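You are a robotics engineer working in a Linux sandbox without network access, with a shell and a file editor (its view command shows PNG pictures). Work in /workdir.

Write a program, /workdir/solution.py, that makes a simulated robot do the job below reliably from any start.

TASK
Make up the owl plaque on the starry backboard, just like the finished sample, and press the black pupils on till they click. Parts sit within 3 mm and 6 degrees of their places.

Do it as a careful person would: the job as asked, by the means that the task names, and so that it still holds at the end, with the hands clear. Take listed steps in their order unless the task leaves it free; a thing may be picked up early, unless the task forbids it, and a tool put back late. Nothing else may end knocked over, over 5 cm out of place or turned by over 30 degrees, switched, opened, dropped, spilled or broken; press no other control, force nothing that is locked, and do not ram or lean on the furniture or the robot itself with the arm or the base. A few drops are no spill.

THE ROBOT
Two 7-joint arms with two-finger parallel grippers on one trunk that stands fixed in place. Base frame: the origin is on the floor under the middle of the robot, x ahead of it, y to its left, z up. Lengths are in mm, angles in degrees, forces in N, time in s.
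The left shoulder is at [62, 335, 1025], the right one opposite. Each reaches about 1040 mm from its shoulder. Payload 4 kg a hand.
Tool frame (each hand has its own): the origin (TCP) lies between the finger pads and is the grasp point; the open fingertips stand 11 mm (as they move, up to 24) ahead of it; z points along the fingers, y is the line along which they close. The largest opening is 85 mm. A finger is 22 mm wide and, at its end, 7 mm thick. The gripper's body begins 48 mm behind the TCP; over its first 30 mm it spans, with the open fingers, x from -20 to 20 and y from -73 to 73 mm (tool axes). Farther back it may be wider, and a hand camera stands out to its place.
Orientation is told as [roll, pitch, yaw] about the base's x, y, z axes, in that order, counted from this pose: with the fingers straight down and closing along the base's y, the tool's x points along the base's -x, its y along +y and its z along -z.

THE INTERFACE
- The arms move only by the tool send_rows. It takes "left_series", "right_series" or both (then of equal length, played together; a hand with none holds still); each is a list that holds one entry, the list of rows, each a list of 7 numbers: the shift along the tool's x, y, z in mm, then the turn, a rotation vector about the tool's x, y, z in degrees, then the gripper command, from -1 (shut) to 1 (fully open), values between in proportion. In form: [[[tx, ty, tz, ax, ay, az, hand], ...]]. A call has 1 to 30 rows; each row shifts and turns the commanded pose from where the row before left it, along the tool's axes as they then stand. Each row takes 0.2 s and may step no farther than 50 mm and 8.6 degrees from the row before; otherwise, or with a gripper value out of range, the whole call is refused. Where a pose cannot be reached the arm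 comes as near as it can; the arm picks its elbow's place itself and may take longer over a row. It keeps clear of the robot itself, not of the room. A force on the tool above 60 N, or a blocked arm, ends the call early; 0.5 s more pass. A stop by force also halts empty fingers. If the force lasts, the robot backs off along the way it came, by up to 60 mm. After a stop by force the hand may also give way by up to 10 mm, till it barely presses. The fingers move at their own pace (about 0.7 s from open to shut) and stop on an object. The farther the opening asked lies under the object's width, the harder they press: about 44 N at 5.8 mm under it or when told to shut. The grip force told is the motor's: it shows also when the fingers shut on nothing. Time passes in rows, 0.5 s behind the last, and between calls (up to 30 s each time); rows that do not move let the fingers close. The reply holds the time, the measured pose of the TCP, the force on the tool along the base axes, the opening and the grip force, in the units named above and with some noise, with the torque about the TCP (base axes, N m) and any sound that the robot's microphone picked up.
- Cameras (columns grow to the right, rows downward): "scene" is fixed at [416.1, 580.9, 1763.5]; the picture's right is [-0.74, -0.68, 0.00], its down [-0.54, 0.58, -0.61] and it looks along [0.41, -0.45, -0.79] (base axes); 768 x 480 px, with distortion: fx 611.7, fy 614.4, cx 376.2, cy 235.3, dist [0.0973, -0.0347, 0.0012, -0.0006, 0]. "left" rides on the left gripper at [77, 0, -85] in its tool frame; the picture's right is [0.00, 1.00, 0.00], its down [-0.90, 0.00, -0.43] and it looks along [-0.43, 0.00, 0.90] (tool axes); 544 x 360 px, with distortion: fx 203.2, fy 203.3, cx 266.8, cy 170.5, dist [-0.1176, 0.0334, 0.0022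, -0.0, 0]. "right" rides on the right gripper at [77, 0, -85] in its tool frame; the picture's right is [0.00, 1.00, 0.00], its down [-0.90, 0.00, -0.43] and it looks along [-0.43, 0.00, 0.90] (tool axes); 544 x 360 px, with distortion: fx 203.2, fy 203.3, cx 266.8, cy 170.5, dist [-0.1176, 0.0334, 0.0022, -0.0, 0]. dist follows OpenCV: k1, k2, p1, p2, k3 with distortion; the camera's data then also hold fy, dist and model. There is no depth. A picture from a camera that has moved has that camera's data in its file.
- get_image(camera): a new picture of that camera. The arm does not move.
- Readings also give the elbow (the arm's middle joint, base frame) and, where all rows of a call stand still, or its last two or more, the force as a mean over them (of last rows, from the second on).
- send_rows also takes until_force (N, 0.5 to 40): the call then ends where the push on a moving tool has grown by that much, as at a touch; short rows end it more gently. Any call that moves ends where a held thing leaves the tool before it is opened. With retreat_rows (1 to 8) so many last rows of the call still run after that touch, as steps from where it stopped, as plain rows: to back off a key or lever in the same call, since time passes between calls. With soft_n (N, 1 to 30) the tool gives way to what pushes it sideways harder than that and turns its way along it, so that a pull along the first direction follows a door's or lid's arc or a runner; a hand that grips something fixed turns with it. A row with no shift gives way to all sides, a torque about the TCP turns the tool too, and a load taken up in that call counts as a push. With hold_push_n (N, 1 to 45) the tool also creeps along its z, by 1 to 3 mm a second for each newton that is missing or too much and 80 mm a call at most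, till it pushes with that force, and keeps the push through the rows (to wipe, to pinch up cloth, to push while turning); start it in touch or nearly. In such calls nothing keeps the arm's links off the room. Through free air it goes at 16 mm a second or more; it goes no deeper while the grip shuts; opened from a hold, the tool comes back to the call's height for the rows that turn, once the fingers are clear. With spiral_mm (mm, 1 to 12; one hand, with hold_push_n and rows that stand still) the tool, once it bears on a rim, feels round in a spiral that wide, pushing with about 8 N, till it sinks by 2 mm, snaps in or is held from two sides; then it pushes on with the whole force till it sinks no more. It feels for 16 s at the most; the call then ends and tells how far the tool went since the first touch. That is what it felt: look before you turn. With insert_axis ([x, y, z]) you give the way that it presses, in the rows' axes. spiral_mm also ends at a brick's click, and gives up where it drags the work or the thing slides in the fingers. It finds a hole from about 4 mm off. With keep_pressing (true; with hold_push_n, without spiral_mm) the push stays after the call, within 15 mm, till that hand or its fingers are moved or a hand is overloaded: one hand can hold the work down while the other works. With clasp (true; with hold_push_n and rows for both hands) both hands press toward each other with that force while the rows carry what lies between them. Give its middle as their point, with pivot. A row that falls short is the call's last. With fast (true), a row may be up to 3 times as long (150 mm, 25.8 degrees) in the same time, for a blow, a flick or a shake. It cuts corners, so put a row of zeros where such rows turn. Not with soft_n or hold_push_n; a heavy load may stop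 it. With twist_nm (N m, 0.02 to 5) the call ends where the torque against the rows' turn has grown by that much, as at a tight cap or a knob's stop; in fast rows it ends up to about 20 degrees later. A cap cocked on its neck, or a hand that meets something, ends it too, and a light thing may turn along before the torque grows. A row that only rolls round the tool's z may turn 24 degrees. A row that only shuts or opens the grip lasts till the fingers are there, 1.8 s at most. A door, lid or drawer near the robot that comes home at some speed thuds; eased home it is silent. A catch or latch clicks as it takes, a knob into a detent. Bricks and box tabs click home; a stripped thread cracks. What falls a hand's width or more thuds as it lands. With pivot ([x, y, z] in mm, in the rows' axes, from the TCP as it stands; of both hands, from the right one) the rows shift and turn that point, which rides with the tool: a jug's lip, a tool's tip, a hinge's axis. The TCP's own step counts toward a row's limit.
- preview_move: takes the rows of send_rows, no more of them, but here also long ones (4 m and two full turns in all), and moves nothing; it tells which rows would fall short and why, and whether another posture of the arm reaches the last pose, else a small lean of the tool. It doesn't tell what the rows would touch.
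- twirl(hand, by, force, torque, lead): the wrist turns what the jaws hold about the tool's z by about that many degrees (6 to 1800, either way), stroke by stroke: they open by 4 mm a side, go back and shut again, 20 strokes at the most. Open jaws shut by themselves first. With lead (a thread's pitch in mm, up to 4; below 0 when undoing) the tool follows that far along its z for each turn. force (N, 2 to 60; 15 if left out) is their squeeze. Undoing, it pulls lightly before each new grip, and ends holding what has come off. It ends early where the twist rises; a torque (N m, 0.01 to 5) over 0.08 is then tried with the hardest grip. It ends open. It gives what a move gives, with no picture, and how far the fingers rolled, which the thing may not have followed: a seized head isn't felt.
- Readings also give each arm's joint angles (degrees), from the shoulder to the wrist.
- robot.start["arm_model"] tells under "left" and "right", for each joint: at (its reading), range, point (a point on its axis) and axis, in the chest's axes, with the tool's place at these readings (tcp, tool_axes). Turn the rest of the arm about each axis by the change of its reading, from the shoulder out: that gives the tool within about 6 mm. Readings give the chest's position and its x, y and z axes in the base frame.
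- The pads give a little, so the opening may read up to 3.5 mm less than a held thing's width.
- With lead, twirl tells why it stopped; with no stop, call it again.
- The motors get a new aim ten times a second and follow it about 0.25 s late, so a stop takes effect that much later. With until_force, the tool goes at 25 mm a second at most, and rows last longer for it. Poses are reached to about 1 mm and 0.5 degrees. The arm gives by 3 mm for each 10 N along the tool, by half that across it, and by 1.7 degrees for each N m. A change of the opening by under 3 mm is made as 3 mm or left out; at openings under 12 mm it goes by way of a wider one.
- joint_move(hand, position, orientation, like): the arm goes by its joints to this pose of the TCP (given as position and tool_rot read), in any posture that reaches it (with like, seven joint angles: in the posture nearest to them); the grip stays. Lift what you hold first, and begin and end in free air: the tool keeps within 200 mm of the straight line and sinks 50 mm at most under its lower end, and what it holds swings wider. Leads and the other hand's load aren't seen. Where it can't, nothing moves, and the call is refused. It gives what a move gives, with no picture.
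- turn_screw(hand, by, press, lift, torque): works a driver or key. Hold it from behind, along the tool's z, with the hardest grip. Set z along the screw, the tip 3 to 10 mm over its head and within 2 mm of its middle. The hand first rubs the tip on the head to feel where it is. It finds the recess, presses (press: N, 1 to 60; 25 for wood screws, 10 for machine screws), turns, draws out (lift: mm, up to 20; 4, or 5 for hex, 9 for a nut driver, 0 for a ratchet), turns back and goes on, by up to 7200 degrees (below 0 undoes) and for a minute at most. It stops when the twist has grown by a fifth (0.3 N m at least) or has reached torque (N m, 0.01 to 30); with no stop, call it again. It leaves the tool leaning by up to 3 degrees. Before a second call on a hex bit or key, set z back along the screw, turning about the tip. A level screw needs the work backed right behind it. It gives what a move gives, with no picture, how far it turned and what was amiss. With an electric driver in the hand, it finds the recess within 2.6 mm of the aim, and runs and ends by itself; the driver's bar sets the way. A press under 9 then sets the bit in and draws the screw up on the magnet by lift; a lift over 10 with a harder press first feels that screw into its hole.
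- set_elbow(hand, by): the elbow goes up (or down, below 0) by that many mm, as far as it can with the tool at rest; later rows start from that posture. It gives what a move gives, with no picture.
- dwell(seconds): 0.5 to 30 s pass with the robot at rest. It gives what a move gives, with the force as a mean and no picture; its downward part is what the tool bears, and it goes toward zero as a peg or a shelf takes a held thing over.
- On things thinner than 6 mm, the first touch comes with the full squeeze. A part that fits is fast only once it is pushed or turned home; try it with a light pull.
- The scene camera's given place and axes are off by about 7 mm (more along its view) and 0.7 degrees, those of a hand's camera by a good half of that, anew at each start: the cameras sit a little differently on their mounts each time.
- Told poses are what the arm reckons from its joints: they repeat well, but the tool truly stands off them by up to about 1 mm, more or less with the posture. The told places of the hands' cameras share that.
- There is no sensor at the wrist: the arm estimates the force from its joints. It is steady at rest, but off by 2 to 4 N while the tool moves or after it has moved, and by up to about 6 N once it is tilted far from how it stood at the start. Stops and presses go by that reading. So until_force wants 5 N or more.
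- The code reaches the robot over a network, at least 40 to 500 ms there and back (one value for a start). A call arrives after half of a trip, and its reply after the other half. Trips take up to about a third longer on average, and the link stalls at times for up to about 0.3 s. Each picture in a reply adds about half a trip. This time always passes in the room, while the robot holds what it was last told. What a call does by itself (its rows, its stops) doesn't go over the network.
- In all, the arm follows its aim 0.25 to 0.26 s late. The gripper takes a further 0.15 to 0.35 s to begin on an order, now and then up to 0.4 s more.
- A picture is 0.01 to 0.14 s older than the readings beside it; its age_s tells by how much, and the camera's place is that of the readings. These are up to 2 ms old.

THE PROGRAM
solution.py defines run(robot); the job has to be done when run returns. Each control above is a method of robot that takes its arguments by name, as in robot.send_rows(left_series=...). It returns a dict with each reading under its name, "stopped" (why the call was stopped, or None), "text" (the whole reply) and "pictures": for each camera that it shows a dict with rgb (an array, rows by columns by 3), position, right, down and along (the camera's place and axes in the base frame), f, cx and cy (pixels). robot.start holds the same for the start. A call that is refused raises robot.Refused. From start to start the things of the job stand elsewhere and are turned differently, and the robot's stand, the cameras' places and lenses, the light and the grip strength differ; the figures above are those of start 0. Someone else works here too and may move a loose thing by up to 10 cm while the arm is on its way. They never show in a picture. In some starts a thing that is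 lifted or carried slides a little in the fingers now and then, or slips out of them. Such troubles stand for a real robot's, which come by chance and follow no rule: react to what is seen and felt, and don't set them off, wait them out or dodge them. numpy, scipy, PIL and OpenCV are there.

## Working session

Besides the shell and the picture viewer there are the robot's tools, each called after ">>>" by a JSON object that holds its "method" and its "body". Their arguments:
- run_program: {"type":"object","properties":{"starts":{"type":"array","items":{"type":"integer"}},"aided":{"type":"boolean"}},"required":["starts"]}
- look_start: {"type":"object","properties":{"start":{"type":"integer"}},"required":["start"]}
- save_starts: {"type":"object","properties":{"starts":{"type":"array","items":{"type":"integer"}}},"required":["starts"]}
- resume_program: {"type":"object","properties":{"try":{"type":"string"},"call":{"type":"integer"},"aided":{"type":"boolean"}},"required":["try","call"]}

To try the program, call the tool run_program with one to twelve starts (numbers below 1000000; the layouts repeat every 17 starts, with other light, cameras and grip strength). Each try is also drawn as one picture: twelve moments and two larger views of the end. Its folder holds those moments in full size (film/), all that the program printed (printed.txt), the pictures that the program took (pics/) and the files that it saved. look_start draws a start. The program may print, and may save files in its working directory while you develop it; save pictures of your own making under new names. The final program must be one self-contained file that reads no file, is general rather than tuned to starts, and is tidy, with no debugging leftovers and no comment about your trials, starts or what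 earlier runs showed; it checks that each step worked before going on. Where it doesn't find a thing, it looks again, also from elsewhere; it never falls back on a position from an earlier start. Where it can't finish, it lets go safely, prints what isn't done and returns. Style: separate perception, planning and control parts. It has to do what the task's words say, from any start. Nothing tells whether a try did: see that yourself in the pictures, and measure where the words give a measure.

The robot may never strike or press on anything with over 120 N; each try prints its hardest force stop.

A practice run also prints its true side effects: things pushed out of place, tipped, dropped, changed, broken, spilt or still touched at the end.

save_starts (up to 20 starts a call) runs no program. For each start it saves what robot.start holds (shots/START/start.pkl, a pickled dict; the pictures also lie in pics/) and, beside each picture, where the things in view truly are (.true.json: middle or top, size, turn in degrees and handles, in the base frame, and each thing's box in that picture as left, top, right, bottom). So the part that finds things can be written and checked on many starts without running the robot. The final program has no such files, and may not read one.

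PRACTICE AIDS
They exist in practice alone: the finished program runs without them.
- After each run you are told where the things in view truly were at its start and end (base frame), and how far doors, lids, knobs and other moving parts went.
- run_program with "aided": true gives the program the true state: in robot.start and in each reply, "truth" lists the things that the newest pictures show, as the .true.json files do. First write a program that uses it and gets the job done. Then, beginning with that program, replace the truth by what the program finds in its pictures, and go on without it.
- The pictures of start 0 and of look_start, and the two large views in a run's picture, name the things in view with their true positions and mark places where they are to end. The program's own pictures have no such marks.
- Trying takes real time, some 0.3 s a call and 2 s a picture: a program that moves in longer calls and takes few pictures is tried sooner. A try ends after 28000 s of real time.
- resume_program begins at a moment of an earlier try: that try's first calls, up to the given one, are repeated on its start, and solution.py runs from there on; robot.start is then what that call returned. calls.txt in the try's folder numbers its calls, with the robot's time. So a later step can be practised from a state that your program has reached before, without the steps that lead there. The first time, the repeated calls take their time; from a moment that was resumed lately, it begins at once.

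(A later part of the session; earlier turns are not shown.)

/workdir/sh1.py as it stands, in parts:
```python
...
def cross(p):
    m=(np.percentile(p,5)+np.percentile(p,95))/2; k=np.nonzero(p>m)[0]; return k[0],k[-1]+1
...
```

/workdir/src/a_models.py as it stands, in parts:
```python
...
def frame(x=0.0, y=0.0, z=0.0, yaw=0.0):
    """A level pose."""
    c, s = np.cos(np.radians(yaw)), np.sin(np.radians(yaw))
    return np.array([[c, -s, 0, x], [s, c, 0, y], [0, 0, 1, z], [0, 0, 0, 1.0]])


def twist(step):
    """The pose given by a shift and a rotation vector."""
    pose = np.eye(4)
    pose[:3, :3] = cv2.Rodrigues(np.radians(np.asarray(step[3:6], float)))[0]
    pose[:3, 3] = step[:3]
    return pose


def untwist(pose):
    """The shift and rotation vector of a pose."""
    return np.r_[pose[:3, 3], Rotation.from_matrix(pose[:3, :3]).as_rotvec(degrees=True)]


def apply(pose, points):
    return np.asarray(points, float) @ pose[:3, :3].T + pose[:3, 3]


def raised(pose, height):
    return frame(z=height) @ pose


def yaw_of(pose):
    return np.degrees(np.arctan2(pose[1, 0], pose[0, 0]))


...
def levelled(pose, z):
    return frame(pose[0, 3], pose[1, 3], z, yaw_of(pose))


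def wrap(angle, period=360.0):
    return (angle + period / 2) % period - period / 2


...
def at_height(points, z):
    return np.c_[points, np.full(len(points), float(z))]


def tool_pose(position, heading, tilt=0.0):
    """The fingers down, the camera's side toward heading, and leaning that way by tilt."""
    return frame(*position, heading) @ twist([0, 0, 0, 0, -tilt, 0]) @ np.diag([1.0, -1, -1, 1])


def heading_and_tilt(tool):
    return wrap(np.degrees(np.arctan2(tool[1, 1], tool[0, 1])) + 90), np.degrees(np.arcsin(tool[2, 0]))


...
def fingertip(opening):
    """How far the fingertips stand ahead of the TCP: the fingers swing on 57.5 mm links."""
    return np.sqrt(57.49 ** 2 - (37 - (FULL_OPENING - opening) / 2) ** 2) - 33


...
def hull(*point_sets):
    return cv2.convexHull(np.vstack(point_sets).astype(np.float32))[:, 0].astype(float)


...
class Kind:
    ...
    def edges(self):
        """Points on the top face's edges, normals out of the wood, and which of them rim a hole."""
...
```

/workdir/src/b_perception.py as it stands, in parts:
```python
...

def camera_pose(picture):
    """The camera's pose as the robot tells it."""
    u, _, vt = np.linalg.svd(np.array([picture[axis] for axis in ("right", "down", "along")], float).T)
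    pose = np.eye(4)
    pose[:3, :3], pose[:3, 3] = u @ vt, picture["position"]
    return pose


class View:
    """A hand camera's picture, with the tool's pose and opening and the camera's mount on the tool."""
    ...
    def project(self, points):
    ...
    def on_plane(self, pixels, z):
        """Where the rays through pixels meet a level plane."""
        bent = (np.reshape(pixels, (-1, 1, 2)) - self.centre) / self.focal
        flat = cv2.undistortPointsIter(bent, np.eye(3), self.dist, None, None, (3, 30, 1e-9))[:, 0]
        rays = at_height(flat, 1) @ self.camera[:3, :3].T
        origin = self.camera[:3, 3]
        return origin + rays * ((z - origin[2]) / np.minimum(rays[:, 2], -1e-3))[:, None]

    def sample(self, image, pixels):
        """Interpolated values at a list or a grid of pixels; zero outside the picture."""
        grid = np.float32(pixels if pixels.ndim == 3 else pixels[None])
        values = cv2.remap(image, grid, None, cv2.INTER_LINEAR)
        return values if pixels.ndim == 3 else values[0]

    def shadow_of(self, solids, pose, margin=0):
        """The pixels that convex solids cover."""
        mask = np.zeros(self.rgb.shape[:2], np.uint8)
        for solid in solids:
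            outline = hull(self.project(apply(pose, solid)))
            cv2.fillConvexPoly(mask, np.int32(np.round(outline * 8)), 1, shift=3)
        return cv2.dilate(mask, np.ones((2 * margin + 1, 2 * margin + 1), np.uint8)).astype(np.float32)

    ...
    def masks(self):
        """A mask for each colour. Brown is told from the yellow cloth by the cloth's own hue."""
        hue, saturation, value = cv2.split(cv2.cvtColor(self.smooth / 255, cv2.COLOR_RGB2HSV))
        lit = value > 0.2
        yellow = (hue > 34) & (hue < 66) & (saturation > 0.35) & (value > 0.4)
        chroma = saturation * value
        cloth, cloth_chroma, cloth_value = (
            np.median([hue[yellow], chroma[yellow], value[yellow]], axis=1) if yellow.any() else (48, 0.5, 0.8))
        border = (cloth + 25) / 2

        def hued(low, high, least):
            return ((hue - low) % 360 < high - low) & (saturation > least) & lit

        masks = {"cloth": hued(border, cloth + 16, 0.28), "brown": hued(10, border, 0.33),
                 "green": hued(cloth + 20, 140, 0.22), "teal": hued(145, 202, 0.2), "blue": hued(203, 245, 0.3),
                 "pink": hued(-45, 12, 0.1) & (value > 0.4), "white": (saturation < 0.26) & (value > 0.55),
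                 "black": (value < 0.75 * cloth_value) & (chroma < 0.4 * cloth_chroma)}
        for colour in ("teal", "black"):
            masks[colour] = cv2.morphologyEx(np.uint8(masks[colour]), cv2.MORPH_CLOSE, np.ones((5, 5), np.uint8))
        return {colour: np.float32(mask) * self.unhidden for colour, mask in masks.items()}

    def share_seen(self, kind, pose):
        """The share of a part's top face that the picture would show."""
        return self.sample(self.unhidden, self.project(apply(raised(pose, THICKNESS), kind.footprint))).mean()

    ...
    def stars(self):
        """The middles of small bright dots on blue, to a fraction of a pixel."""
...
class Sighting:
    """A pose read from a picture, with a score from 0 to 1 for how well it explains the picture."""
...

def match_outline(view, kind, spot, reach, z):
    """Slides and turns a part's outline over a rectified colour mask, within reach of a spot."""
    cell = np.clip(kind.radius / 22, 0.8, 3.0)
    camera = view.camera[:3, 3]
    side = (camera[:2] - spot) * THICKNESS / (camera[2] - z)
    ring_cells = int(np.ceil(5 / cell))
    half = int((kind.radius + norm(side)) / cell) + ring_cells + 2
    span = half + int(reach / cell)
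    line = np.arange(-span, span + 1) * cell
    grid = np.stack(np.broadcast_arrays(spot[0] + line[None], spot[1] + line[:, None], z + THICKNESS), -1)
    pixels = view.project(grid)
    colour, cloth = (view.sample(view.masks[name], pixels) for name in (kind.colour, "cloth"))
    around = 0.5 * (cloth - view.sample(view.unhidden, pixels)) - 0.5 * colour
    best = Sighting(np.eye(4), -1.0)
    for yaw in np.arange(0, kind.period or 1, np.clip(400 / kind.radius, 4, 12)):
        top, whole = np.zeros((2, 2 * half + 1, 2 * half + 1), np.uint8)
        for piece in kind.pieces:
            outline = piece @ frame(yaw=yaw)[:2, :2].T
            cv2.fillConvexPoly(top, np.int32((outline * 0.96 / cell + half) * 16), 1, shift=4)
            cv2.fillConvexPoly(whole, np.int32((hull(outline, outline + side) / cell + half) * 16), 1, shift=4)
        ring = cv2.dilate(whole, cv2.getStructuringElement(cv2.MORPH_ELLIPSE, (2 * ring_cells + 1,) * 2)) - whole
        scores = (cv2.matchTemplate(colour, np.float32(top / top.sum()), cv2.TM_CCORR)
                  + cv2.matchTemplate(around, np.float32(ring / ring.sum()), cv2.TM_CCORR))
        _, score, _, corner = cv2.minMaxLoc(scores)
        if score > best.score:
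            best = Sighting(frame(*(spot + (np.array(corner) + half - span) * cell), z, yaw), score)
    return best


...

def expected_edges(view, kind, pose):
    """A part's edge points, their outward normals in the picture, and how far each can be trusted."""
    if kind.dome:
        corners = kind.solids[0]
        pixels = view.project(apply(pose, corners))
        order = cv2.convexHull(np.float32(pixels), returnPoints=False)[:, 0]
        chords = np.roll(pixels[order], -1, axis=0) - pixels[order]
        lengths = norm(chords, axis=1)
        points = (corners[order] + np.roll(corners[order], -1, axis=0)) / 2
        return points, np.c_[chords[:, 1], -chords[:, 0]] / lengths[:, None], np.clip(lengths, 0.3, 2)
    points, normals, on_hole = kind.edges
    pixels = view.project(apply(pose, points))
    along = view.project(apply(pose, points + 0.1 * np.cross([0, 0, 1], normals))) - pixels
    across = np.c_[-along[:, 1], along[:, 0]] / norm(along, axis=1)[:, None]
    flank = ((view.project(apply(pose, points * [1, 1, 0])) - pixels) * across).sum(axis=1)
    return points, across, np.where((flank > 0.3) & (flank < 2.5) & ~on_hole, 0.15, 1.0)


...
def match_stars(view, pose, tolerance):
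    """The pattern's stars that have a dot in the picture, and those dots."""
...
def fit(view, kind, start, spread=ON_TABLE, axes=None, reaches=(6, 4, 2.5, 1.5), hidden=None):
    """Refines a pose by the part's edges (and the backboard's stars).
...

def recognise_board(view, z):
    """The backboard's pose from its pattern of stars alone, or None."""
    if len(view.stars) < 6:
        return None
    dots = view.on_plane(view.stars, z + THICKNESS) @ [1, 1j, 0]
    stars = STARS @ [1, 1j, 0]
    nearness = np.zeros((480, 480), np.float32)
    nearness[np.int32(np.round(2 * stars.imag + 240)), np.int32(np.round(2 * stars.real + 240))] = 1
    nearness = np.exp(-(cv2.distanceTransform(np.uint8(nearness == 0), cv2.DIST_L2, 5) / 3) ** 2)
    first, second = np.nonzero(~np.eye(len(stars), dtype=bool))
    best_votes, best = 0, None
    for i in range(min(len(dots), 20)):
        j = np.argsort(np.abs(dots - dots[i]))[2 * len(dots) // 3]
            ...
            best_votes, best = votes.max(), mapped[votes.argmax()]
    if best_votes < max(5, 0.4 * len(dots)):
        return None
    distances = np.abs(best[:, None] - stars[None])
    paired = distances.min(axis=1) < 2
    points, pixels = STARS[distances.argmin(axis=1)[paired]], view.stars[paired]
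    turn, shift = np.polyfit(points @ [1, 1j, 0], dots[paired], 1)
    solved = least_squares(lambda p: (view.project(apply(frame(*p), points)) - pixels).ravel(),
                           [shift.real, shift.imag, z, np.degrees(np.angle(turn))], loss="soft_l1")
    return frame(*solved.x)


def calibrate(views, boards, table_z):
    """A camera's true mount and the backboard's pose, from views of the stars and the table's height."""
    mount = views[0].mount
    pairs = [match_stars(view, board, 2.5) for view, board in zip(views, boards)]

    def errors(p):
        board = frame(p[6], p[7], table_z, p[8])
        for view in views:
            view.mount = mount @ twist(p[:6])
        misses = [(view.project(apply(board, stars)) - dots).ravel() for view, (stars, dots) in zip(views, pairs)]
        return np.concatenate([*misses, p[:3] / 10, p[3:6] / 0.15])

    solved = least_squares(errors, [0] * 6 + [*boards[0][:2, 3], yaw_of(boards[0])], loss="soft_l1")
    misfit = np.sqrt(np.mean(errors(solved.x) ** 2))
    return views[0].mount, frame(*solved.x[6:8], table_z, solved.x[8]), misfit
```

View /workdir/v/a.png

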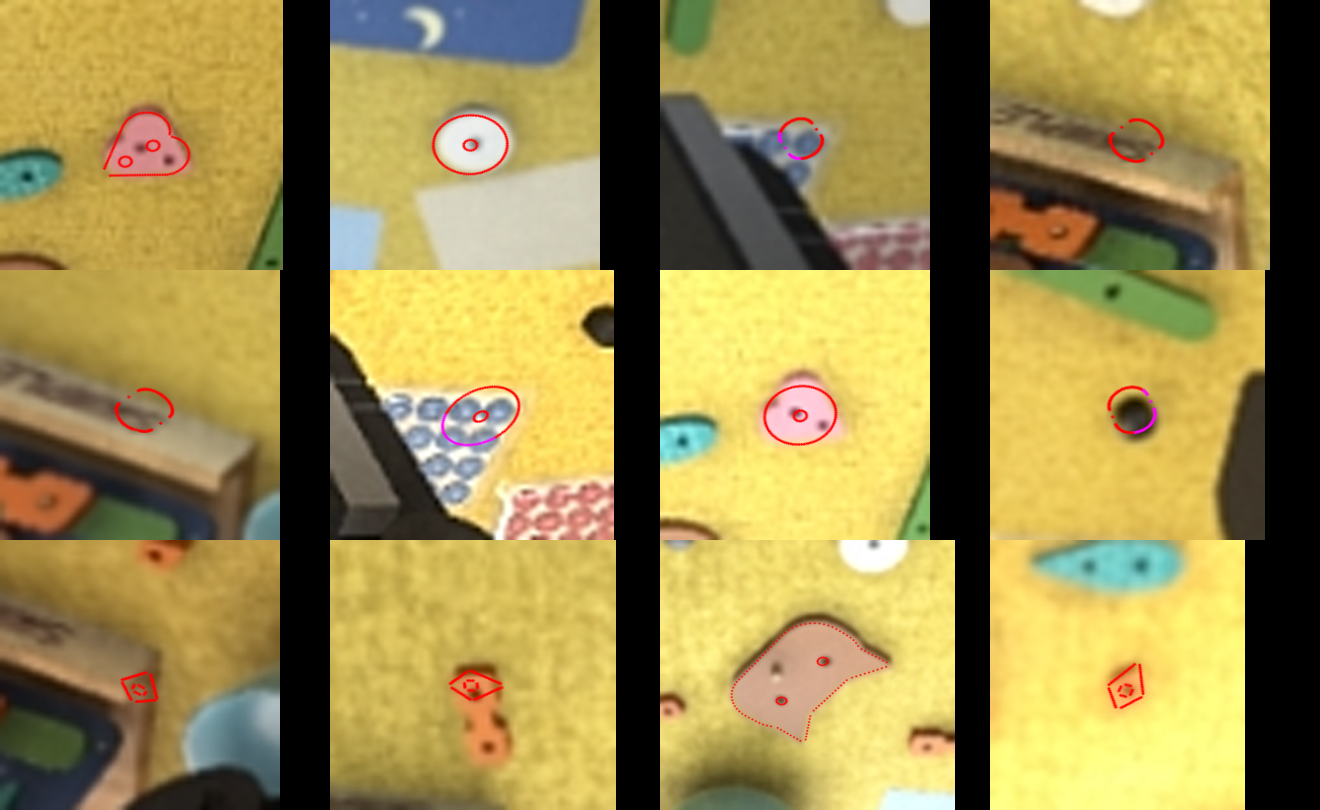

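```bash
cd /workdir; python3 - <<'E'
s=open('src/b_perception.py').read()
s=s.replace('''        cloth, cloth_chroma, cloth_value = (
            np.median([hue[yellow], chroma[yellow], value[yellow]], axis=1) if yellow.any() else (48, 0.5, 0.8))
''','''        cloth, cloth_saturation, cloth_value = (
            np.median([hue[yellow], saturation[yellow], value[yellow]], axis=1) if yellow.any() else (48, 0.6, 0.8))
''')
s=s.replace('''masks = {"cloth": hued(border, cloth + 16, 0.28), "brown": hued(10, border, 0.33),''','''masks = {"cloth": hued(border, cloth + 16, 0.6 * cloth_saturation),
                 "brown": hued(10, border, 0.4 * cloth_saturation),''')
s=s.replace('''"white": (saturation < 0.26) & (value > 0.55),''','''"white": (saturation < 0.4 * cloth_saturation) & (value > 0.55),''')
s=s.replace("(chroma < 0.4 * cloth_chroma)}","(chroma < 0.4 * cloth_saturation * cloth_value)}")
a=s.index("def match_outline"); b=s.index("def expected_edges")
s=s[:a]+'''def match_outline(view, kind, spot, reach, z, ground):
    """Slides and turns a part's outline over the rectified colour mask; gives the best few turns."""
    cell = np.clip(kind.radius / 22, 0.8, 3.0)
    camera = view.camera[:3, 3]
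    flank = (camera[:2] - spot) * THICKNESS / (camera[2] - z)
    ring_cells = int(np.ceil(5 / cell))
    half = int((kind.radius + norm(flank)) / cell) + ring_cells + 2
    span = half + int(reach / cell)
    line = np.arange(-span, span + 1) * cell
    pixels = view.project(np.stack(np.broadcast_arrays(spot[0] + line[None], spot[1] + line[:, None], z + THICKNESS), -1))
    colour = view.sample(view.masks[kind.colour], pixels)
    around = 0.5 * (view.sample(view.masks[ground] - view.unhidden, pixels) - colour)
    found = []
    for yaw in np.arange(0, kind.period or 1, np.clip(400 / kind.radius, 4, 12)):
        top, whole = np.zeros((2, 2 * half + 1, 2 * half + 1), np.uint8)
        for piece in kind.pieces:
            outline = piece @ frame(yaw=yaw)[:2, :2].T
            cv2.fillConvexPoly(top, np.int32((outline * 0.96 / cell + half) * 16), 1, shift=4)
            cv2.fillConvexPoly(whole, np.int32((hull(outline, outline + flank) / cell + half) * 16), 1, shift=4)
        ring = cv2.dilate(whole, disc(ring_cells)) - whole
        scores = (cv2.matchTemplate(colour, np.float32(top / top.sum()), cv2.TM_CCORR)
                  + cv2.matchTemplate(around, np.float32(ring / ring.sum()), cv2.TM_CCORR))
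        _, score, _, corner = cv2.minMaxLoc(scores)
        found.append(Sighting(frame(*(spot + (np.array(corner) + half - span) * cell), z, yaw), score))
    scores = np.array([sighting.score for sighting in found])
    peaks = (scores >= np.roll(scores, 1)) & (scores >= np.roll(scores, -1)) & (scores > scores.max() - 0.12)
    return [found[i] for i in np.argsort(-scores) if peaks[i]][:4]


def detect(view, kind, z=0.0, ground="cloth"):
    """Sightings of a kind of part lying at height z, the best first; one for each blob of its colour."""
    count, _, stats, middles = cv2.connectedComponentsWithStats(np.uint8(view.masks[kind.colour]))
    area = cv2.contourArea(np.float32(hull(*kind.pieces)))
    found = []
    for label in range(1, count):
        spot, right, below = view.on_plane(middles[label] + np.array([[0, 0], [1, 0], [0, 1]]), z + THICKNESS)
        pixel_area = abs(np.cross(right - spot, below - spot)[2])
        blob_area = stats[label, cv2.CC_STAT_AREA] * pixel_area
        if pixel_area > 9 or not 0.35 * area < blob_area < 20 * area:
            continue
        reach = 0.4 * kind.radius + 3 + np.sqrt(max(blob_area - 1.8 * area, 0))
        tries = []
        for rough in match_outline(view, kind, spot[:2], reach, z, ground):
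            if rough.score > 0.45:
                fine = fit(view, kind, rough.pose, reaches=(4, 2.5, 1.5))
                tries.append(Sighting(fine.pose, rough.score * fine.score))
        if tries:
            found.append(max(tries, key=lambda sighting: sighting.score))
    return sorted(found, key=lambda sighting: -sighting.score)


'''+s[b:]
s=s.replace('''def camera_pose(picture):''','''def disc(radius):
    return cv2.getStructuringElement(cv2.MORPH_ELLIPSE, (2 * radius + 1, 2 * radius + 1))


def camera_pose(picture):''')
s=s.replace('def recognise_board(view, z):','def recognise_board(view):').replace("view.on_plane(view.stars, z + THICKNESS)","view.on_plane(view.stars, THICKNESS)").replace("[shift.real, shift.imag, z, np","[shift.real, shift.imag, 0, np")
a=s.index("def calibrate")
s=s[:a]+'''def calibrate(views, boards):
    """A camera's true mount, the backboard's pose and the misfit in pixels, from views of the stars."""
    mount = views[0].mount
    pairs = [match_stars(view, board, 2.5) for view, board in zip(views, boards)]

    def errors(p):
        board = frame(p[6], p[7], 0, p[8])
        for view in views:
            view.mount = mount @ twist(p[:6])
        misses = [(view.project(apply(board, stars)) - dots).ravel() for view, (stars, dots) in zip(views, pairs)]
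        return np.concatenate([*misses, p[:3] / 10, p[3:6] / 0.15])

    solved = least_squares(errors, [0] * 6 + [*boards[0][:2, 3], yaw_of(boards[0])], loss="soft_l1")
    misfit = np.sqrt(np.mean(errors(solved.x) ** 2))
    return views[0].mount, frame(*solved.x[6:8], 0, solved.x[8]), misfit


class Raster:
    """Values on a grid over the table."""
    ORIGIN, EXTENT = np.array([250.0, -760.0]), np.array([840.0, 1520.0])

    def __init__(self, cell, values=None):
        self.cell = cell
        self.values = np.zeros(np.int32(self.EXTENT / cell)[::-1], np.float32) if values is None else np.float32(values)

    def centres(self):
        rows, columns = np.indices(self.values.shape)
        return self.ORIGIN + np.stack([columns, rows], -1) * self.cell

    def at(self, points):
        index = np.clip(np.int32((points[..., :2] - self.ORIGIN) / self.cell + 0.5), 0, np.array(self.values.shape[::-1]) - 1)
        return self.values[index[..., 1], index[..., 0]]

    def paint(self, outline, value):
        cv2.fillConvexPoly(self.values, np.int32((outline[:, :2] - self.ORIGIN) / self.cell * 16), float(value), shift=4)

    def grown(self, margin):
        return Raster(self.cell, cv2.dilate(self.values, disc(round(margin / self.cell))))


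def map_clutter(views, known):
    """Maps where the cloth is bare, and how high the other things on it may be at the most.

    Space is free wherever some view sees the cloth, or a known (kind, pose), through it.
    """
    grid = Raster(8.0)
    centres = grid.centres()
    opens = [np.maximum.reduce([view.masks["cloth"], *[view.shadow_of(kind.solids, pose, 4) * view.unhidden
                                                       for kind, pose in known]]) for view in views]
    opens = [cv2.erode(cv2.medianBlur(mask, 3), disc(1)) for mask in opens]

    def free_at(z):
        points = np.dstack([centres, np.full(centres.shape[:2], z)])
        return np.max([view.sample(mask, view.project(points)) for view, mask in zip(views, opens)], axis=0) > 0.5

    _, labels, stats, _ = cv2.connectedComponentsWithStats(np.uint8(free_at(0.0)), connectivity=4)
    bare = labels == 1 + np.argmax(stats[1:, cv2.CC_STAT_AREA])
    grid.paint(hull(centres[bare]), 1)
    covered = (cv2.erode(grid.values, disc(3)) > 0) & ~bare
    nearby = cv2.dilate(np.uint8(covered), disc(2)) > 0
    heights = np.where(covered, 10.0, 0.0)
    for z in np.arange(10.0, 230, 10):
        heights[nearby & ~free_at(z)] = z + 10
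    return Raster(grid.cell, bare), Raster(grid.cell, heights)


def agreed_sightings(views, kind):
    """Sightings of a kind, scored by how well all views of the same spot agree; the best first."""
    seen = [detect(view, kind) for view in views]
    scored = []
    for candidate in sorted((s for some in seen for s in some), key=lambda s: -s.score):
        if any(gap(candidate.pose, other.pose) < 20 for other in scored):
            continue
        votes = []
        for view, some in zip(views, seen):
            if view.share_seen(kind, candidate.pose) > 0.9:
                weight = norm(view.camera[:3, 3] - candidate.pose[:3, 3]) ** -6
                votes.append((max([s.score for s in some if gap(s.pose, candidate.pose) < 20], default=0), weight))
        if votes:
            scores, weights = np.transpose(votes)
            scored.append(Sighting(levelled(candidate.pose, 0), np.average(scores, weights=weights)))
    return sorted(scored, key=lambda sighting: -sighting.score)
'''
open('src/b_perception.py','w').write(s)
E
cat > src/c_planning.py <<'E'


# ======================================================================================
# Planning: what lies where, what the arms reach, which grip to take and which way to go
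# ======================================================================================

TIP_CLEARANCE = 1.3
OPEN_EXTRA = (16.0, 10.0)
RELEASE_EXTRA = 6.0
LEAST_ENGAGEMENT = 6.0
LOOK_HEIGHT = 55.0
TILT_COSTS = {0: 0.0, 8: 0.3, 16: 1.1, 24: 2.6, 30: 4.0, -8: 0.8, -16: 2.5}
REGRIP_COST = 3.0


@dataclass(eq=False)
class Part:
    """A loose part."""
    kind: Kind
    pose: np.ndarray


class Scene:
    """What is known of the table. Heights count from the table's top."""

    def __init__(self):
        self.board = None
        self.loose = []
        self.seated = {}
        self.bare = Raster(8.0)
        self.clutter = Raster(8.0)

    def things(self, without=None):
        """Each known thing as (kind, pose)."""
        plaque = [] if self.board is None else [
            (BOARD, self.board), *[(place.kind, self.board @ pose) for place, pose in self.seated.items()]]
        return plaque + [(part.kind, part.pose) for part in self.loose if part is not without]

    def relief(self, margin, without=None):
        """The height of the known things, widened by a margin."""
        prisms = []
        for kind, pose in self.things(without):
            for outline, top in [(piece, kind.height) for piece in kind.pieces] + kind.pegs:
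                corners = apply(pose, at_height(outline, top))
                prisms.append((corners[:, 2].max(), corners))
        raster = Raster(1.0)
        for top, corners in sorted(prisms, key=lambda prism: prism[0]):
            raster.paint(corners, top)
        return raster.grown(margin)

    def goal(self, place):
        """A place's pose. The beak's peg stands on the head, which has some play on its own pegs."""
        if place.kind is not BEAK:
            return self.board @ place.pose
        head = next(other for other in self.seated if other.kind is HEAD)
        return self.board @ levelled(self.seated[head], head.pose[2, 3]) @ inv(head.pose) @ place.pose

    def free_spots(self, radius, without=None):
        """Points with bare cloth all round them."""
        centres = self.bare.centres()
        free = (self.bare.values > 0) & (self.relief(4, without).at(centres) == 0)
        room = cv2.distanceTransform(np.uint8(free), cv2.DIST_L2, 5) * self.bare.cell
        return centres[::3, ::3][room[::3, ::3] > radius]

    def missing(self, kind):
        """How many parts of a kind are neither seated nor known to lie somewhere."""
        return (sum(place.kind is kind and place not in self.seated for place in PLACES)
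                - sum(part.kind is kind for part in self.loose))


class Reach:
    """What one arm reaches in comfort, judged by where its wrist comes to lie."""
    UPPER_ARM, FOREARM, HAND = 420.7, 314.4, 309.5

    def __init__(self, shoulder):
        self.shoulder = shoulder

    def to_wrist(self, tool):
        return tool[:3, 3] - self.HAND * tool[:3, 2] - self.shoulder

    def bearing(self, position):
        return np.degrees(np.arctan2(position[1] - self.shoulder[1], position[0] - self.shoulder[0]))

    def winding(self, tool):
        """How far the hand is turned from having its camera on the far side."""
        return wrap(heading_and_tilt(tool)[0] - self.bearing(tool[:3, 3]))

    def strain(self, tool, stretch=718.0):
        """A cost for an awkward pose; infinite for one out of reach."""
        wrist = self.to_wrist(tool)
        length, winding = norm(wrist), abs(self.winding(tool))
        if not 300 < length < stretch or winding > 140:
            return np.inf
        droop = np.arccos((length ** 2 + self.FOREARM ** 2 - self.UPPER_ARM ** 2) / (2 * length * self.FOREARM))
        pitch = np.arcsin(wrist[2] / length) - droop
        forearm = np.r_[wrist[:2] / norm(wrist[:2]) * np.cos(pitch), np.sin(pitch)]
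        bend = np.degrees(np.arccos(forearm @ tool[:3, 2]))
        if not 18 < bend < 110:
            return np.inf
        return ((max(length - 660, 0) / 55) ** 2 + (max(400 - length, 0) / 80) ** 2
                + (max(35 - bend, 0) / 12) ** 2 + (winding / 140) ** 4)

    def working_strain(self, tool):
        """The strain of a pose that the hand also has to rise from."""
        return self.strain(tool) if self.strain(raised(tool, LOOK_HEIGHT), 729) < np.inf else np.inf


def cloud(xs, ys, zs, spacing):
    lines = [np.linspace(low, high, 2 + int((high - low) / spacing)) for low, high in (xs, ys)]
    return np.stack(np.meshgrid(*lines, zs), -1).reshape(-1, 3)


HAND_BODY = np.vstack([cloud((-20, 20), (-73, 73), (-48,), 10), cloud((-45, 45), (-75, 75), (-78,), 14),
                       cloud((45, 100), (-35, 35), (-66, -100), 12), cloud((-48, 48), (-48, 48), (-130, -190), 16)])


def hand_cloud(opening, closing_to=None):
    """Points on the underside of the hand; with closing_to, also on the pads' way there."""
    half, tip = opening / 2, fingertip(opening)
    inner = half if closing_to is None else closing_to / 2
    across = (-PAD_HALF_WIDTH, PAD_HALF_WIDTH)
    finger = np.vstack([cloud(across, (inner, half + PAD_THICKNESS), (fingertip(2 * inner), tip - 6), 3),
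                        cloud(across, (half, half + 13), (tip - 16, tip - 28), 4),
                        cloud((-18, 18), (half, half + 30), (tip - 42,), 6)])
    return np.vstack([finger, finger * [1, -1, 1], HAND_BODY])


def intrusion(raster, tool, points):
    """How deep points of the tool dip into a height map; negative if they stay over it."""
    world = apply(tool, points)
    return (raster.at(world) - world[:, 2]).max()


@dataclass(eq=False)
class Hold:
    """One way for one arm to hold a part: the tool's pose in the part's frame."""
    side: str
    width: float
    tool: np.ndarray
    cost: float


def holds_for(kind, sides):
    """Each grip, either way round and at each tilt. A tilted pad grips near its lower corner."""
    for side, grip, turn, tilt in product(sides, kind.grips, (90, -90), TILT_COSTS):
        tool = tool_pose((0, 0, 0), grip.angle + turn, tilt)
        low_side = -1 if tilt >= 0 else 1
        inset = min(PAD_HALF_WIDTH, 1.7 / np.tan(np.radians(abs(tilt) + 1e-3)))
        corner = apply(frame(grip.x, grip.y, grip.height + TIP_CLEARANCE, grip.angle + turn), (low_side * inset, 0, 0))
        tool[:3, 3] = corner - apply(tool, (low_side * PAD_HALF_WIDTH, 0, fingertip(grip.width - 1)))
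        yield Hold(side, grip.width, tool, grip.cost + TILT_COSTS[tilt])


def alike_poses(kind, pose):
    """The poses in which a part looks the same."""
    return [pose @ frame(yaw=yaw) for yaw in np.arange(0, 360, kind.period or 15)]


@dataclass
class Transfer:
    """A planned pick, and where the part is to be set down on the way if it needs a second grip."""
    part: Part
    hold: Hold
    opening: float
    cost: float
    stopover: np.ndarray = None


class Planner:
    """Chooses grips and ways for the scene as it is known now, leaving out the part in question."""

    def __init__(self, scene, reaches, part=None):
        self.scene, self.reaches, self.part = scene, reaches, part

    @cached_property
    def close_relief(self):
        return self.scene.relief(1, self.part)

    @cached_property
    def wide_relief(self):
        return self.scene.relief(4, self.part)

    @cached_property
    def clutter(self):
        return self.scene.clutter.grown(8)

    def clutter_cost(self, tool, points):
        depth = intrusion(self.clutter, tool, points)
        return 0.0 if depth < 0 else 2 + min(depth, 100) / 25

    def pick_cost(self, hold, pose):
        """The cost of taking a part that lies at pose, and the opening to do it with."""
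        tool = pose @ hold.tool
        strain = self.reaches[hold.side].working_strain(tool)
        if strain < np.inf:
            for squeeze, (extra, relief) in enumerate(zip(OPEN_EXTRA, (self.wide_relief, self.close_relief))):
                opening = min(hold.width + extra, FULL_OPENING)
                points = hand_cloud(opening, hold.width)
                if intrusion(relief, tool, points) < 0:
                    return strain + 1.5 * squeeze + self.clutter_cost(tool, points), opening
        return np.inf, FULL_OPENING

    def release_height(self, hold, pose):
        """How far over pose the part has to be let go, for the fingers to miss its neighbours."""
        points = hand_cloud(min(hold.width + RELEASE_EXTRA, FULL_OPENING), hold.width)
        depth = intrusion(self.close_relief, pose @ hold.tool, points)
        return depth + TIP_CLEARANCE if depth > 0.3 else 0.0

    def seat_cost(self, hold, place, pose):
        tool = pose @ hold.tool
        strain = self.reaches[hold.side].working_strain(tool)
        if strain == np.inf:
            return np.inf
        height = self.release_height(hold, pose)
        if height > 0 and place.peg_length - height < LEAST_ENGAGEMENT:
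            return np.inf
        return strain + height / 4 + self.clutter_cost(tool, HAND_BODY)

    def best_seat(self, hold, place):
        """The cost of seating a part held this way, and which of its alike poses to aim for."""
        options = [(self.seat_cost(hold, place, pose), pose) for pose in alike_poses(place.kind, self.scene.goal(place))]
        return min(options, key=lambda option: option[0])

    def transfer(self, place, favoured):
        """The cheapest way to bring the part to a place, or None. favoured(hold) prices a change of plan."""
        kind = self.part.kind
        holds = list(holds_for(kind, self.reaches))
        picks = {hold: self.pick_cost(hold, self.part.pose) for hold in holds}
        pick_costs = {hold: picks[hold][0] + hold.cost + favoured(hold) for hold in holds}
        seat_costs, known = {}, {}
        for hold in holds:
            key = hold if kind.period else (hold.side, hold.cost)
            if key not in known:
                known[key] = self.best_seat(hold, place)[0]
            seat_costs[hold] = known[key]
        hold = min(holds, key=lambda h: pick_costs[h] + seat_costs[h])
        best = Transfer(self.part, hold, picks[hold][1], pick_costs[hold] + seat_costs[hold])
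        firsts = sorted(holds, key=pick_costs.get)[:6]
        seconds = sorted(holds, key=lambda h: seat_costs[h] + h.cost)[:6]
        second_costs = {h: seat_costs[h] + h.cost + REGRIP_COST for h in seconds}
        if pick_costs[firsts[0]] + second_costs[seconds[0]] < best.cost:
            cost, hold, stopover = self.stopover({h: pick_costs[h] for h in firsts}, second_costs)
            if cost < best.cost:
                best = Transfer(self.part, hold, picks[hold][1], cost, stopover)
        return best if best.cost < np.inf else None

    def stopover(self, firsts, seconds):
        """A free pose on the table where one of the first holds can hand the part to one of the second."""
        kind = self.part.kind
        spots = self.scene.free_spots(kind.radius + 22, self.part)
        detours = norm(spots - self.part.pose[:2, 3], axis=1) + norm(spots - self.scene.board[:2, 3], axis=1)
        shortest = np.argsort(detours + np.maximum(spots[:, 0] - 550, 0))[:120:3]
        options = []
        for index, yaw in product(shortest, range(0, 360, 30)):
            pose = frame(*spots[index], 0, yaw)
            costs = [{h: cost + self.reaches[h.side].working_strain(pose @ h.tool) for h, cost in holds.items()}
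                     for holds in (firsts, seconds)]
            first, second = (min(cost, key=cost.get) for cost in costs)
            options.append((detours[index] / 1000, costs[0][first] + costs[1][second], first, second, pose))
        best = (np.inf, None, None)
        for detour, _, first, second, pose in sorted(options, key=lambda option: option[0] + option[1])[:40]:
            cost = detour + firsts[first] + seconds[second] + sum(self.pick_cost(h, pose)[0] for h in (first, second))
            if cost < best[0]:
                best = (cost, first, pose)
        return best

    def route(self, start, goal, turn, points):
        """The two upper corners of the lowest clear way from start to goal, for a tool made of points."""
        allowed = max(-10, *(intrusion(self.clutter, end, points) for end in (start, goal)))
        lowest = min(start[2, 3], goal[2, 3])
        for floor in np.arange(lowest, max(lowest + 1, 270), 4):
            corners = [raised(end, max(floor - end[2, 3], 0)) for end in (start, goal)]
            way = between(*corners, turn, 6, 3)
            if all(intrusion(self.wide_relief, tool, points) < -7 and intrusion(self.clutter, tool, points) <= allowed + 5
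                   for tool in way):
                break
        return corners

    def viewpoint(self, side, target, winding, height):
        """A pose from which the hand's camera sees a target, drawn toward the shoulder till it is in reach."""
        reach = self.reaches[side]
        bearing = reach.bearing(target)
        for back, tilt in product(range(0, 400, 15), (0, 12, 24) if abs(winding) < 50 else (0,)):
            under = apply(frame(*target[:2], 0, bearing), (-back, 0, 0))
            tool = tool_pose(under + [0, 0, height], bearing + winding, tilt)
            tool[:2, 3] -= tool[:2, 0] * 45 + tool[:2, 2] * height
            while intrusion(self.clutter, tool, hand_cloud(FULL_OPENING)) > -15:
                tool = raised(tool, 20)
            if reach.strain(tool) < 1.5:
                return tool
        return None


def between(start, goal, turn, shift_step, turn_step):
    """Poses from start to goal, the heading changing by turn, in steps no longer than those given."""
    rest = untwist(inv(frame(yaw=turn) @ start) @ goal)[3:]
    count = int(max(norm(goal[:3, 3] - start[:3, 3]) / shift_step, (abs(turn) + norm(rest)) / turn_step)) + 1
    poses = []
    for share in np.linspace(0, 1, count + 1):
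        pose = frame(yaw=share * turn) @ start @ twist([0, 0, 0, *(share * rest)])
        pose[:3, 3] = (1 - share) * start[:3, 3] + share * goal[:3, 3]
        poses.append(pose)
    return poses
E
cat > src/d_control.py <<'E'


# ======================================================================================
# Control: one arm with its gripper and camera
# ======================================================================================

USUAL_TABLE_HEIGHT = 760.0
TOUCH_FORCE = 6.0


class Setback(Exception):
    """A step did not work; it may be tried again."""


class Arm:
    """Moves one arm. Its poses count z from the table's top, whose height it finds by touch."""

    def __init__(self, robot, side):
        self.robot, self.side = robot, side
        self.reply = robot.start
        self.table_height = USUAL_TABLE_HEIGHT
        self.command = 1.0
        self.told_mount = inv(self.told_pose) @ camera_pose(robot.start["pictures"][side])
        self.mount = self.told_mount
        self.shoulder = np.add(robot.start["chest position"], robot.start["arm_model"][side]["point"][1])

    def read(self, name):
        return self.reply[f"{self.side}_{name}"]

    @property
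    def told_pose(self):
        pose = np.eye(4)
        pose[:3, :3] = Rotation.from_euler("xyz", self.read("tool_rot"), degrees=True).as_matrix() * [-1, 1, -1]
        pose[:3, 3] = self.read("position")
        return pose

    @property
    def pose(self):
        return raised(self.told_pose, -self.table_height)

    @property
    def opening(self):
        return self.read("grip_width")

    @property
    def reach(self):
        return Reach(self.shoulder - [0, 0, self.table_height])

    def turn_to(self, goal):
        """The change of heading to a goal that keeps the last joint off its stops."""
        by_joint = self.read("joint angles")[6] * (-1 if self.side == "left" else 1)
        winding = by_joint + wrap(self.reach.winding(self.pose) - by_joint)
        bearing_change = self.reach.bearing(goal[:3, 3]) - self.reach.bearing(self.pose[:3, 3])
        return self.reach.winding(goal) - winding + bearing_change

    def follow(self, poses, **options):
        """Goes through poses, the first being where the tool is. Tells whether something stopped it."""
        rows = [[*map(float, untwist(inv(a) @ b)), self.command] for a, b in zip(poses, poses[1:])]
        for first in range(0, len(rows), 30):
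            self.reply = self.robot.send_rows(**{f"{self.side}_series": [rows[first:first + 30]]}, **options)
            if self.reply["stopped"]:
                return True
        return False

    def move(self, *goals, step=40.0):
        """Goes through free air, in straight lines from goal to goal."""
        poses = [self.pose]
        for goal in goals:
            turn = self.turn_to(goal) - (self.turn_to(poses[-1]) if len(poses) > 1 else 0)
            poses += between(poses[-1], goal, turn, step, 8)[1:] + [goal]
        if self.follow(poses):
            raise Setback(f"the {self.side} arm was stopped: {self.reply['stopped']}")
        if norm(self.pose[:3, 3] - goals[-1][:3, 3]) > 12:
            raise Setback(f"the {self.side} arm fell short of its goal")

    def settle(self, goal, tolerance=0.3):
        """Nudges the tool till its fingertips stand over a goal, against the friction of the joints."""
        for attempt in range(8):
            miss = apply(goal, (0, 0, 20)) - apply(self.pose, (0, 0, 20))
            twisted = abs(wrap(heading_and_tilt(goal)[0] - heading_and_tilt(self.pose)[0]))
            if max(norm(miss[:2]), abs(miss[2]) / 3, twisted / 1.5) < tolerance + 0.05 * attempt:
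                return
            self.move(goal, step=15)

    def lower(self, depth, force=TOUCH_FORCE, step=2.5):
        """Goes straight down by depth at the most. Tells whether it touched something."""
        return self.follow(between(self.pose, raised(self.pose, -depth), 0, step, 8), until_force=force)

    def rise(self, height, step=20.0):
        self.move(raised(self.pose, height), step=step)

    def aim_grip(self, opening):
        """Sets the opening that the fingers go to during the next rows."""
        self.command = float(np.clip(2 * opening / FULL_OPENING - 1, -1, 1))

    def grip(self, opening):
        self.aim_grip(opening)
        self.follow([self.pose, self.pose])

    def shoot(self):
        return self.robot.get_image(camera=self.side)["pictures"][self.side], self.opening

    def view(self, shot):
        picture, opening = shot
        return View(picture, raised(camera_pose(picture) @ inv(self.told_mount), -self.table_height), self.mount, opening)

    def look(self):
        return self.view(self.shoot())
E
cat > src/e_job.py <<'E'


# ======================================================================================
# The job
# ======================================================================================

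SURVEY_HEIGHT = 280.0
SURVEY_STATIONS = [(500, 130, 0), (610, 130, 8), (720, 130, 18), (720, 400, 18), (610, 400, 8), (500, 400, 0)]
REST = (380, 480, 290)
CALIBRATION_VIEWS = [(0, 130), (-80, 110), (0, 70), (80, 110)]


class Job:
    def __init__(self, robot):
        self.arms = {side: Arm(robot, side) for side in ("left", "right")}
        self.scene = Scene()
        self.resting = set()

    # ---- Moving about ----

    def planner(self, part=None):
        return Planner(self.scene, {side: arm.reach for side, arm in self.arms.items()}, part)

    def travel(self, arm, goal, load=None):
        """Takes a hand to a goal over everything in its way; load is (part, its pose in the tool)."""
        for other in self.arms.values():
            if other is not arm and other.side not in self.resting:
                self.rest(other)
        self.resting.discard(arm.side)
        self.go(arm, goal, load)

    def go(self, arm, goal, load=None):
        points = hand_cloud(max(arm.opening, (arm.command + 1) * FULL_OPENING / 2))
        if load:
            part, held = load
            points = np.vstack([points, apply(held, np.vstack([part.kind.footprint, part.kind.edges[0] * [1, 1, 0]]))])
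        corners = self.planner(load and load[0]).route(arm.pose, goal, arm.turn_to(goal), points)
        arm.move(*corners, goal, step=25 if load else 40)

    def rest(self, arm):
        outward = 1 if arm.side == "left" else -1
        self.go(arm, tool_pose(np.multiply(REST, (1, outward, 1)), 0))
        self.resting.add(arm.side)

    # ---- Getting to know the table ----

    def survey(self, arm):
        """Pictures of one arm's half of the table."""
        outward = 1 if arm.side == "left" else -1
        shots = []
        arm.aim_grip(FULL_OPENING)
        for x, y, tilt in SURVEY_STATIONS:
            self.travel(arm, tool_pose((x, outward * y, SURVEY_HEIGHT), 0, tilt))
            shots.append((arm, arm.shoot()))
        return shots

    def prepare(self):
        shots = []
        for arm in self.arms.values():
            arm.rise(max(SURVEY_HEIGHT - arm.pose[2, 3], 0))
        self.resting.add("right")
        self.rest(self.arms["left"])
        self.resting.remove("right")
        for arm in self.arms.values():
            shots += self.survey(arm)
        views = [arm.view(shot) for arm, shot in shots]
        boards = agreed_sightings(views, BOARD)
        if not boards:
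            raise Setback("the backboard is not in sight")
        self.scene.board = boards[0].pose
        self.scene.bare, self.scene.clutter = map_clutter(views, [(BOARD, self.scene.board)])
        for arm in reversed(self.arms.values()):
            self.calibrate(arm)
        views = [arm.view(shot) for arm, shot in shots]
        self.gather(views)
        self.scene.bare, self.scene.clutter = map_clutter(views, self.scene.things())

    def gather(self, views):
        """Takes the best sightings for the parts that are missing, the large parts first."""
        for kind in sorted(KINDS, key=lambda k: -k.radius):
            for sighting in agreed_sightings(views, kind) if self.scene.missing(kind) else []:
                taken = self.scene.relief(2).at(sighting.pose[:3, 3]) > 0
                if self.scene.missing(kind) and sighting.score > 0.3 and not taken:
                    self.scene.loose.append(Part(kind, sighting.pose))

    def feel_table(self, arm):
        """Finds the table's height with the shut fingertips, on bare cloth near the backboard."""
        tools = [tool_pose((*spot, 70), arm.reach.bearing(spot)) for spot in self.scene.free_spots(45)]
        tools.sort(key=lambda tool: gap(tool, self.scene.board) + 200 * arm.reach.strain(tool))
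        for tool in tools[:16:4]:
            arm.aim_grip(FULL_OPENING)
            self.travel(arm, tool)
            view = arm.look()
            patch = view.project(apply(levelled(arm.pose, 0), EYE.footprint))
            if view.sample(view.masks["cloth"], patch).mean() < 0.95:
                continue
            arm.grip(0)
            arm.lower(22, step=5)
            if arm.lower(50, force=5, step=2):
                arm.table_height += apply(arm.pose, (0, 0, fingertip(0)))[2]
                arm.rise(60)
                return
        raise Setback("no bare place to feel the table")

    def calibrate(self, arm):
        """Finds how the hand's camera really sits, from the table's height and views of the stars."""
        self.feel_table(arm)
        arm.aim_grip(FULL_OPENING)
        for _ in range(3):
            views, boards = [], []
            for winding, height in CALIBRATION_VIEWS:
                tool = self.planner().viewpoint(arm.side, self.scene.board[:3, 3], winding, height)
                if tool is None:
                    continue
                self.travel(arm, tool)
                view = arm.look()
                board = recognise_board(view)
                if board is not None:
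                    views.append(view)
                    boards.append(board)
                    self.scene.board = levelled(board, 0)
            if len(views) >= 3:
                mount, board, misfit = calibrate(views, boards)
                if misfit < 0.8:
                    arm.mount, self.scene.board = mount, board
                    return
        raise Setback(f"the {arm.side} camera could not be calibrated")


def run(robot):
    job = Job(robot)
    job.prepare()
E
cat > devtail.py <<'E'


# ---- dev only ----
import pickle as _pk, time as _time, traceback as _tb
_REC=[]; _run=run; _JOB=[]
def _fmt(T): return np.round([*T[:3,3],yaw_of(T)],1).tolist()
def _note(*a):
    print(*a); _REC.append(('note',' '.join(map(str,a))))
_shoot=Arm.shoot
def _shoot2(self):
    r=self.robot.get_image(camera=self.side); s=(r['pictures'][self.side],self.opening)
    import inspect
    _REC.append(('shot',self.side,s,dict(told_mount=self.told_mount,mount=self.mount,table=self.table_height,pose=self.pose,by=[f.function for f in inspect.stack()[1:4]],truth=r.get('truth'),scene=_snap())))
    return s
Arm.shoot=_shoot2
def _snap():
    if not _JOB: return None
    s=_JOB[0].scene
    return dict(board=s.board,loose=[(p.kind.name,p.pose) for p in s.loose],seated=[(p.name,T) for p,T in s.seated.items()])
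_follow=Arm.follow
def _follow2(self,poses,**o):
    r=_follow(self,poses,**o)
    _REC.append(('move',self.side,poses[-1],self.pose,o,{k:v for k,v in self.reply.items() if k not in('pictures','arm_model')}))
    return r
Arm.follow=_follow2
_init=Job.__init__
def _init2(self,robot): _init(self,robot); _JOB.append(self)
Job.__init__=_init2
exec(open('/workdir/devhooks.py').read())
def run(robot):
    t0=_time.process_time()
    try: _run(robot)
    except Exception: _tb.print_exc(); print(_tb.format_exc()[-900:])
    finally:
        j=_JOB[0]; _REC.append(('end',_snap(),j.scene.bare.values,j.scene.clutter.values,{h:(a.told_mount,a.mount,a.table_height) for h,a in j.arms.items()}))
        _pk.dump(_REC,open('rec.pkl','wb')); print('cpu %.0f s, sim %.0f s, %d pictures'%(_time.process_time()-t0,max(a.reply['t'] for a in j.arms.values()),sum(r[0]=='shot' for r in _REC)))
E
cat > devhooks.py <<'E'
_cal=calibrate
def calibrate(views,boards):
    m0=views[0].mount; m,b,e=_cal(views,boards); _note('cal',np.round(untwist(inv(m0)@m),2).tolist(),_fmt(b),'misfit %.2f'%e,[len(v.stars) for v in views],[round(a.table_height,1) for a in _JOB[0].arms.values()]); return m,b,e
E
cat > build.sh <<'E'
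#!/bin/sh
cd /workdir; cat src/[a-z]_*.py > final.py
if [ "$1" = final ]; then cp final.py solution.py; else { cat final.py; python3 - <<'P'
print(open('/workdir/devtail.py').read().replace("exec(open('/workdir/devhooks.py').read())",open('/workdir/devhooks.py').read()))
P
} > solution.py; fi
python3 -c "import solution" && wc -l final.py
E
chmod +x build.sh; ./build.sh
```

```text
1242 final.py
```

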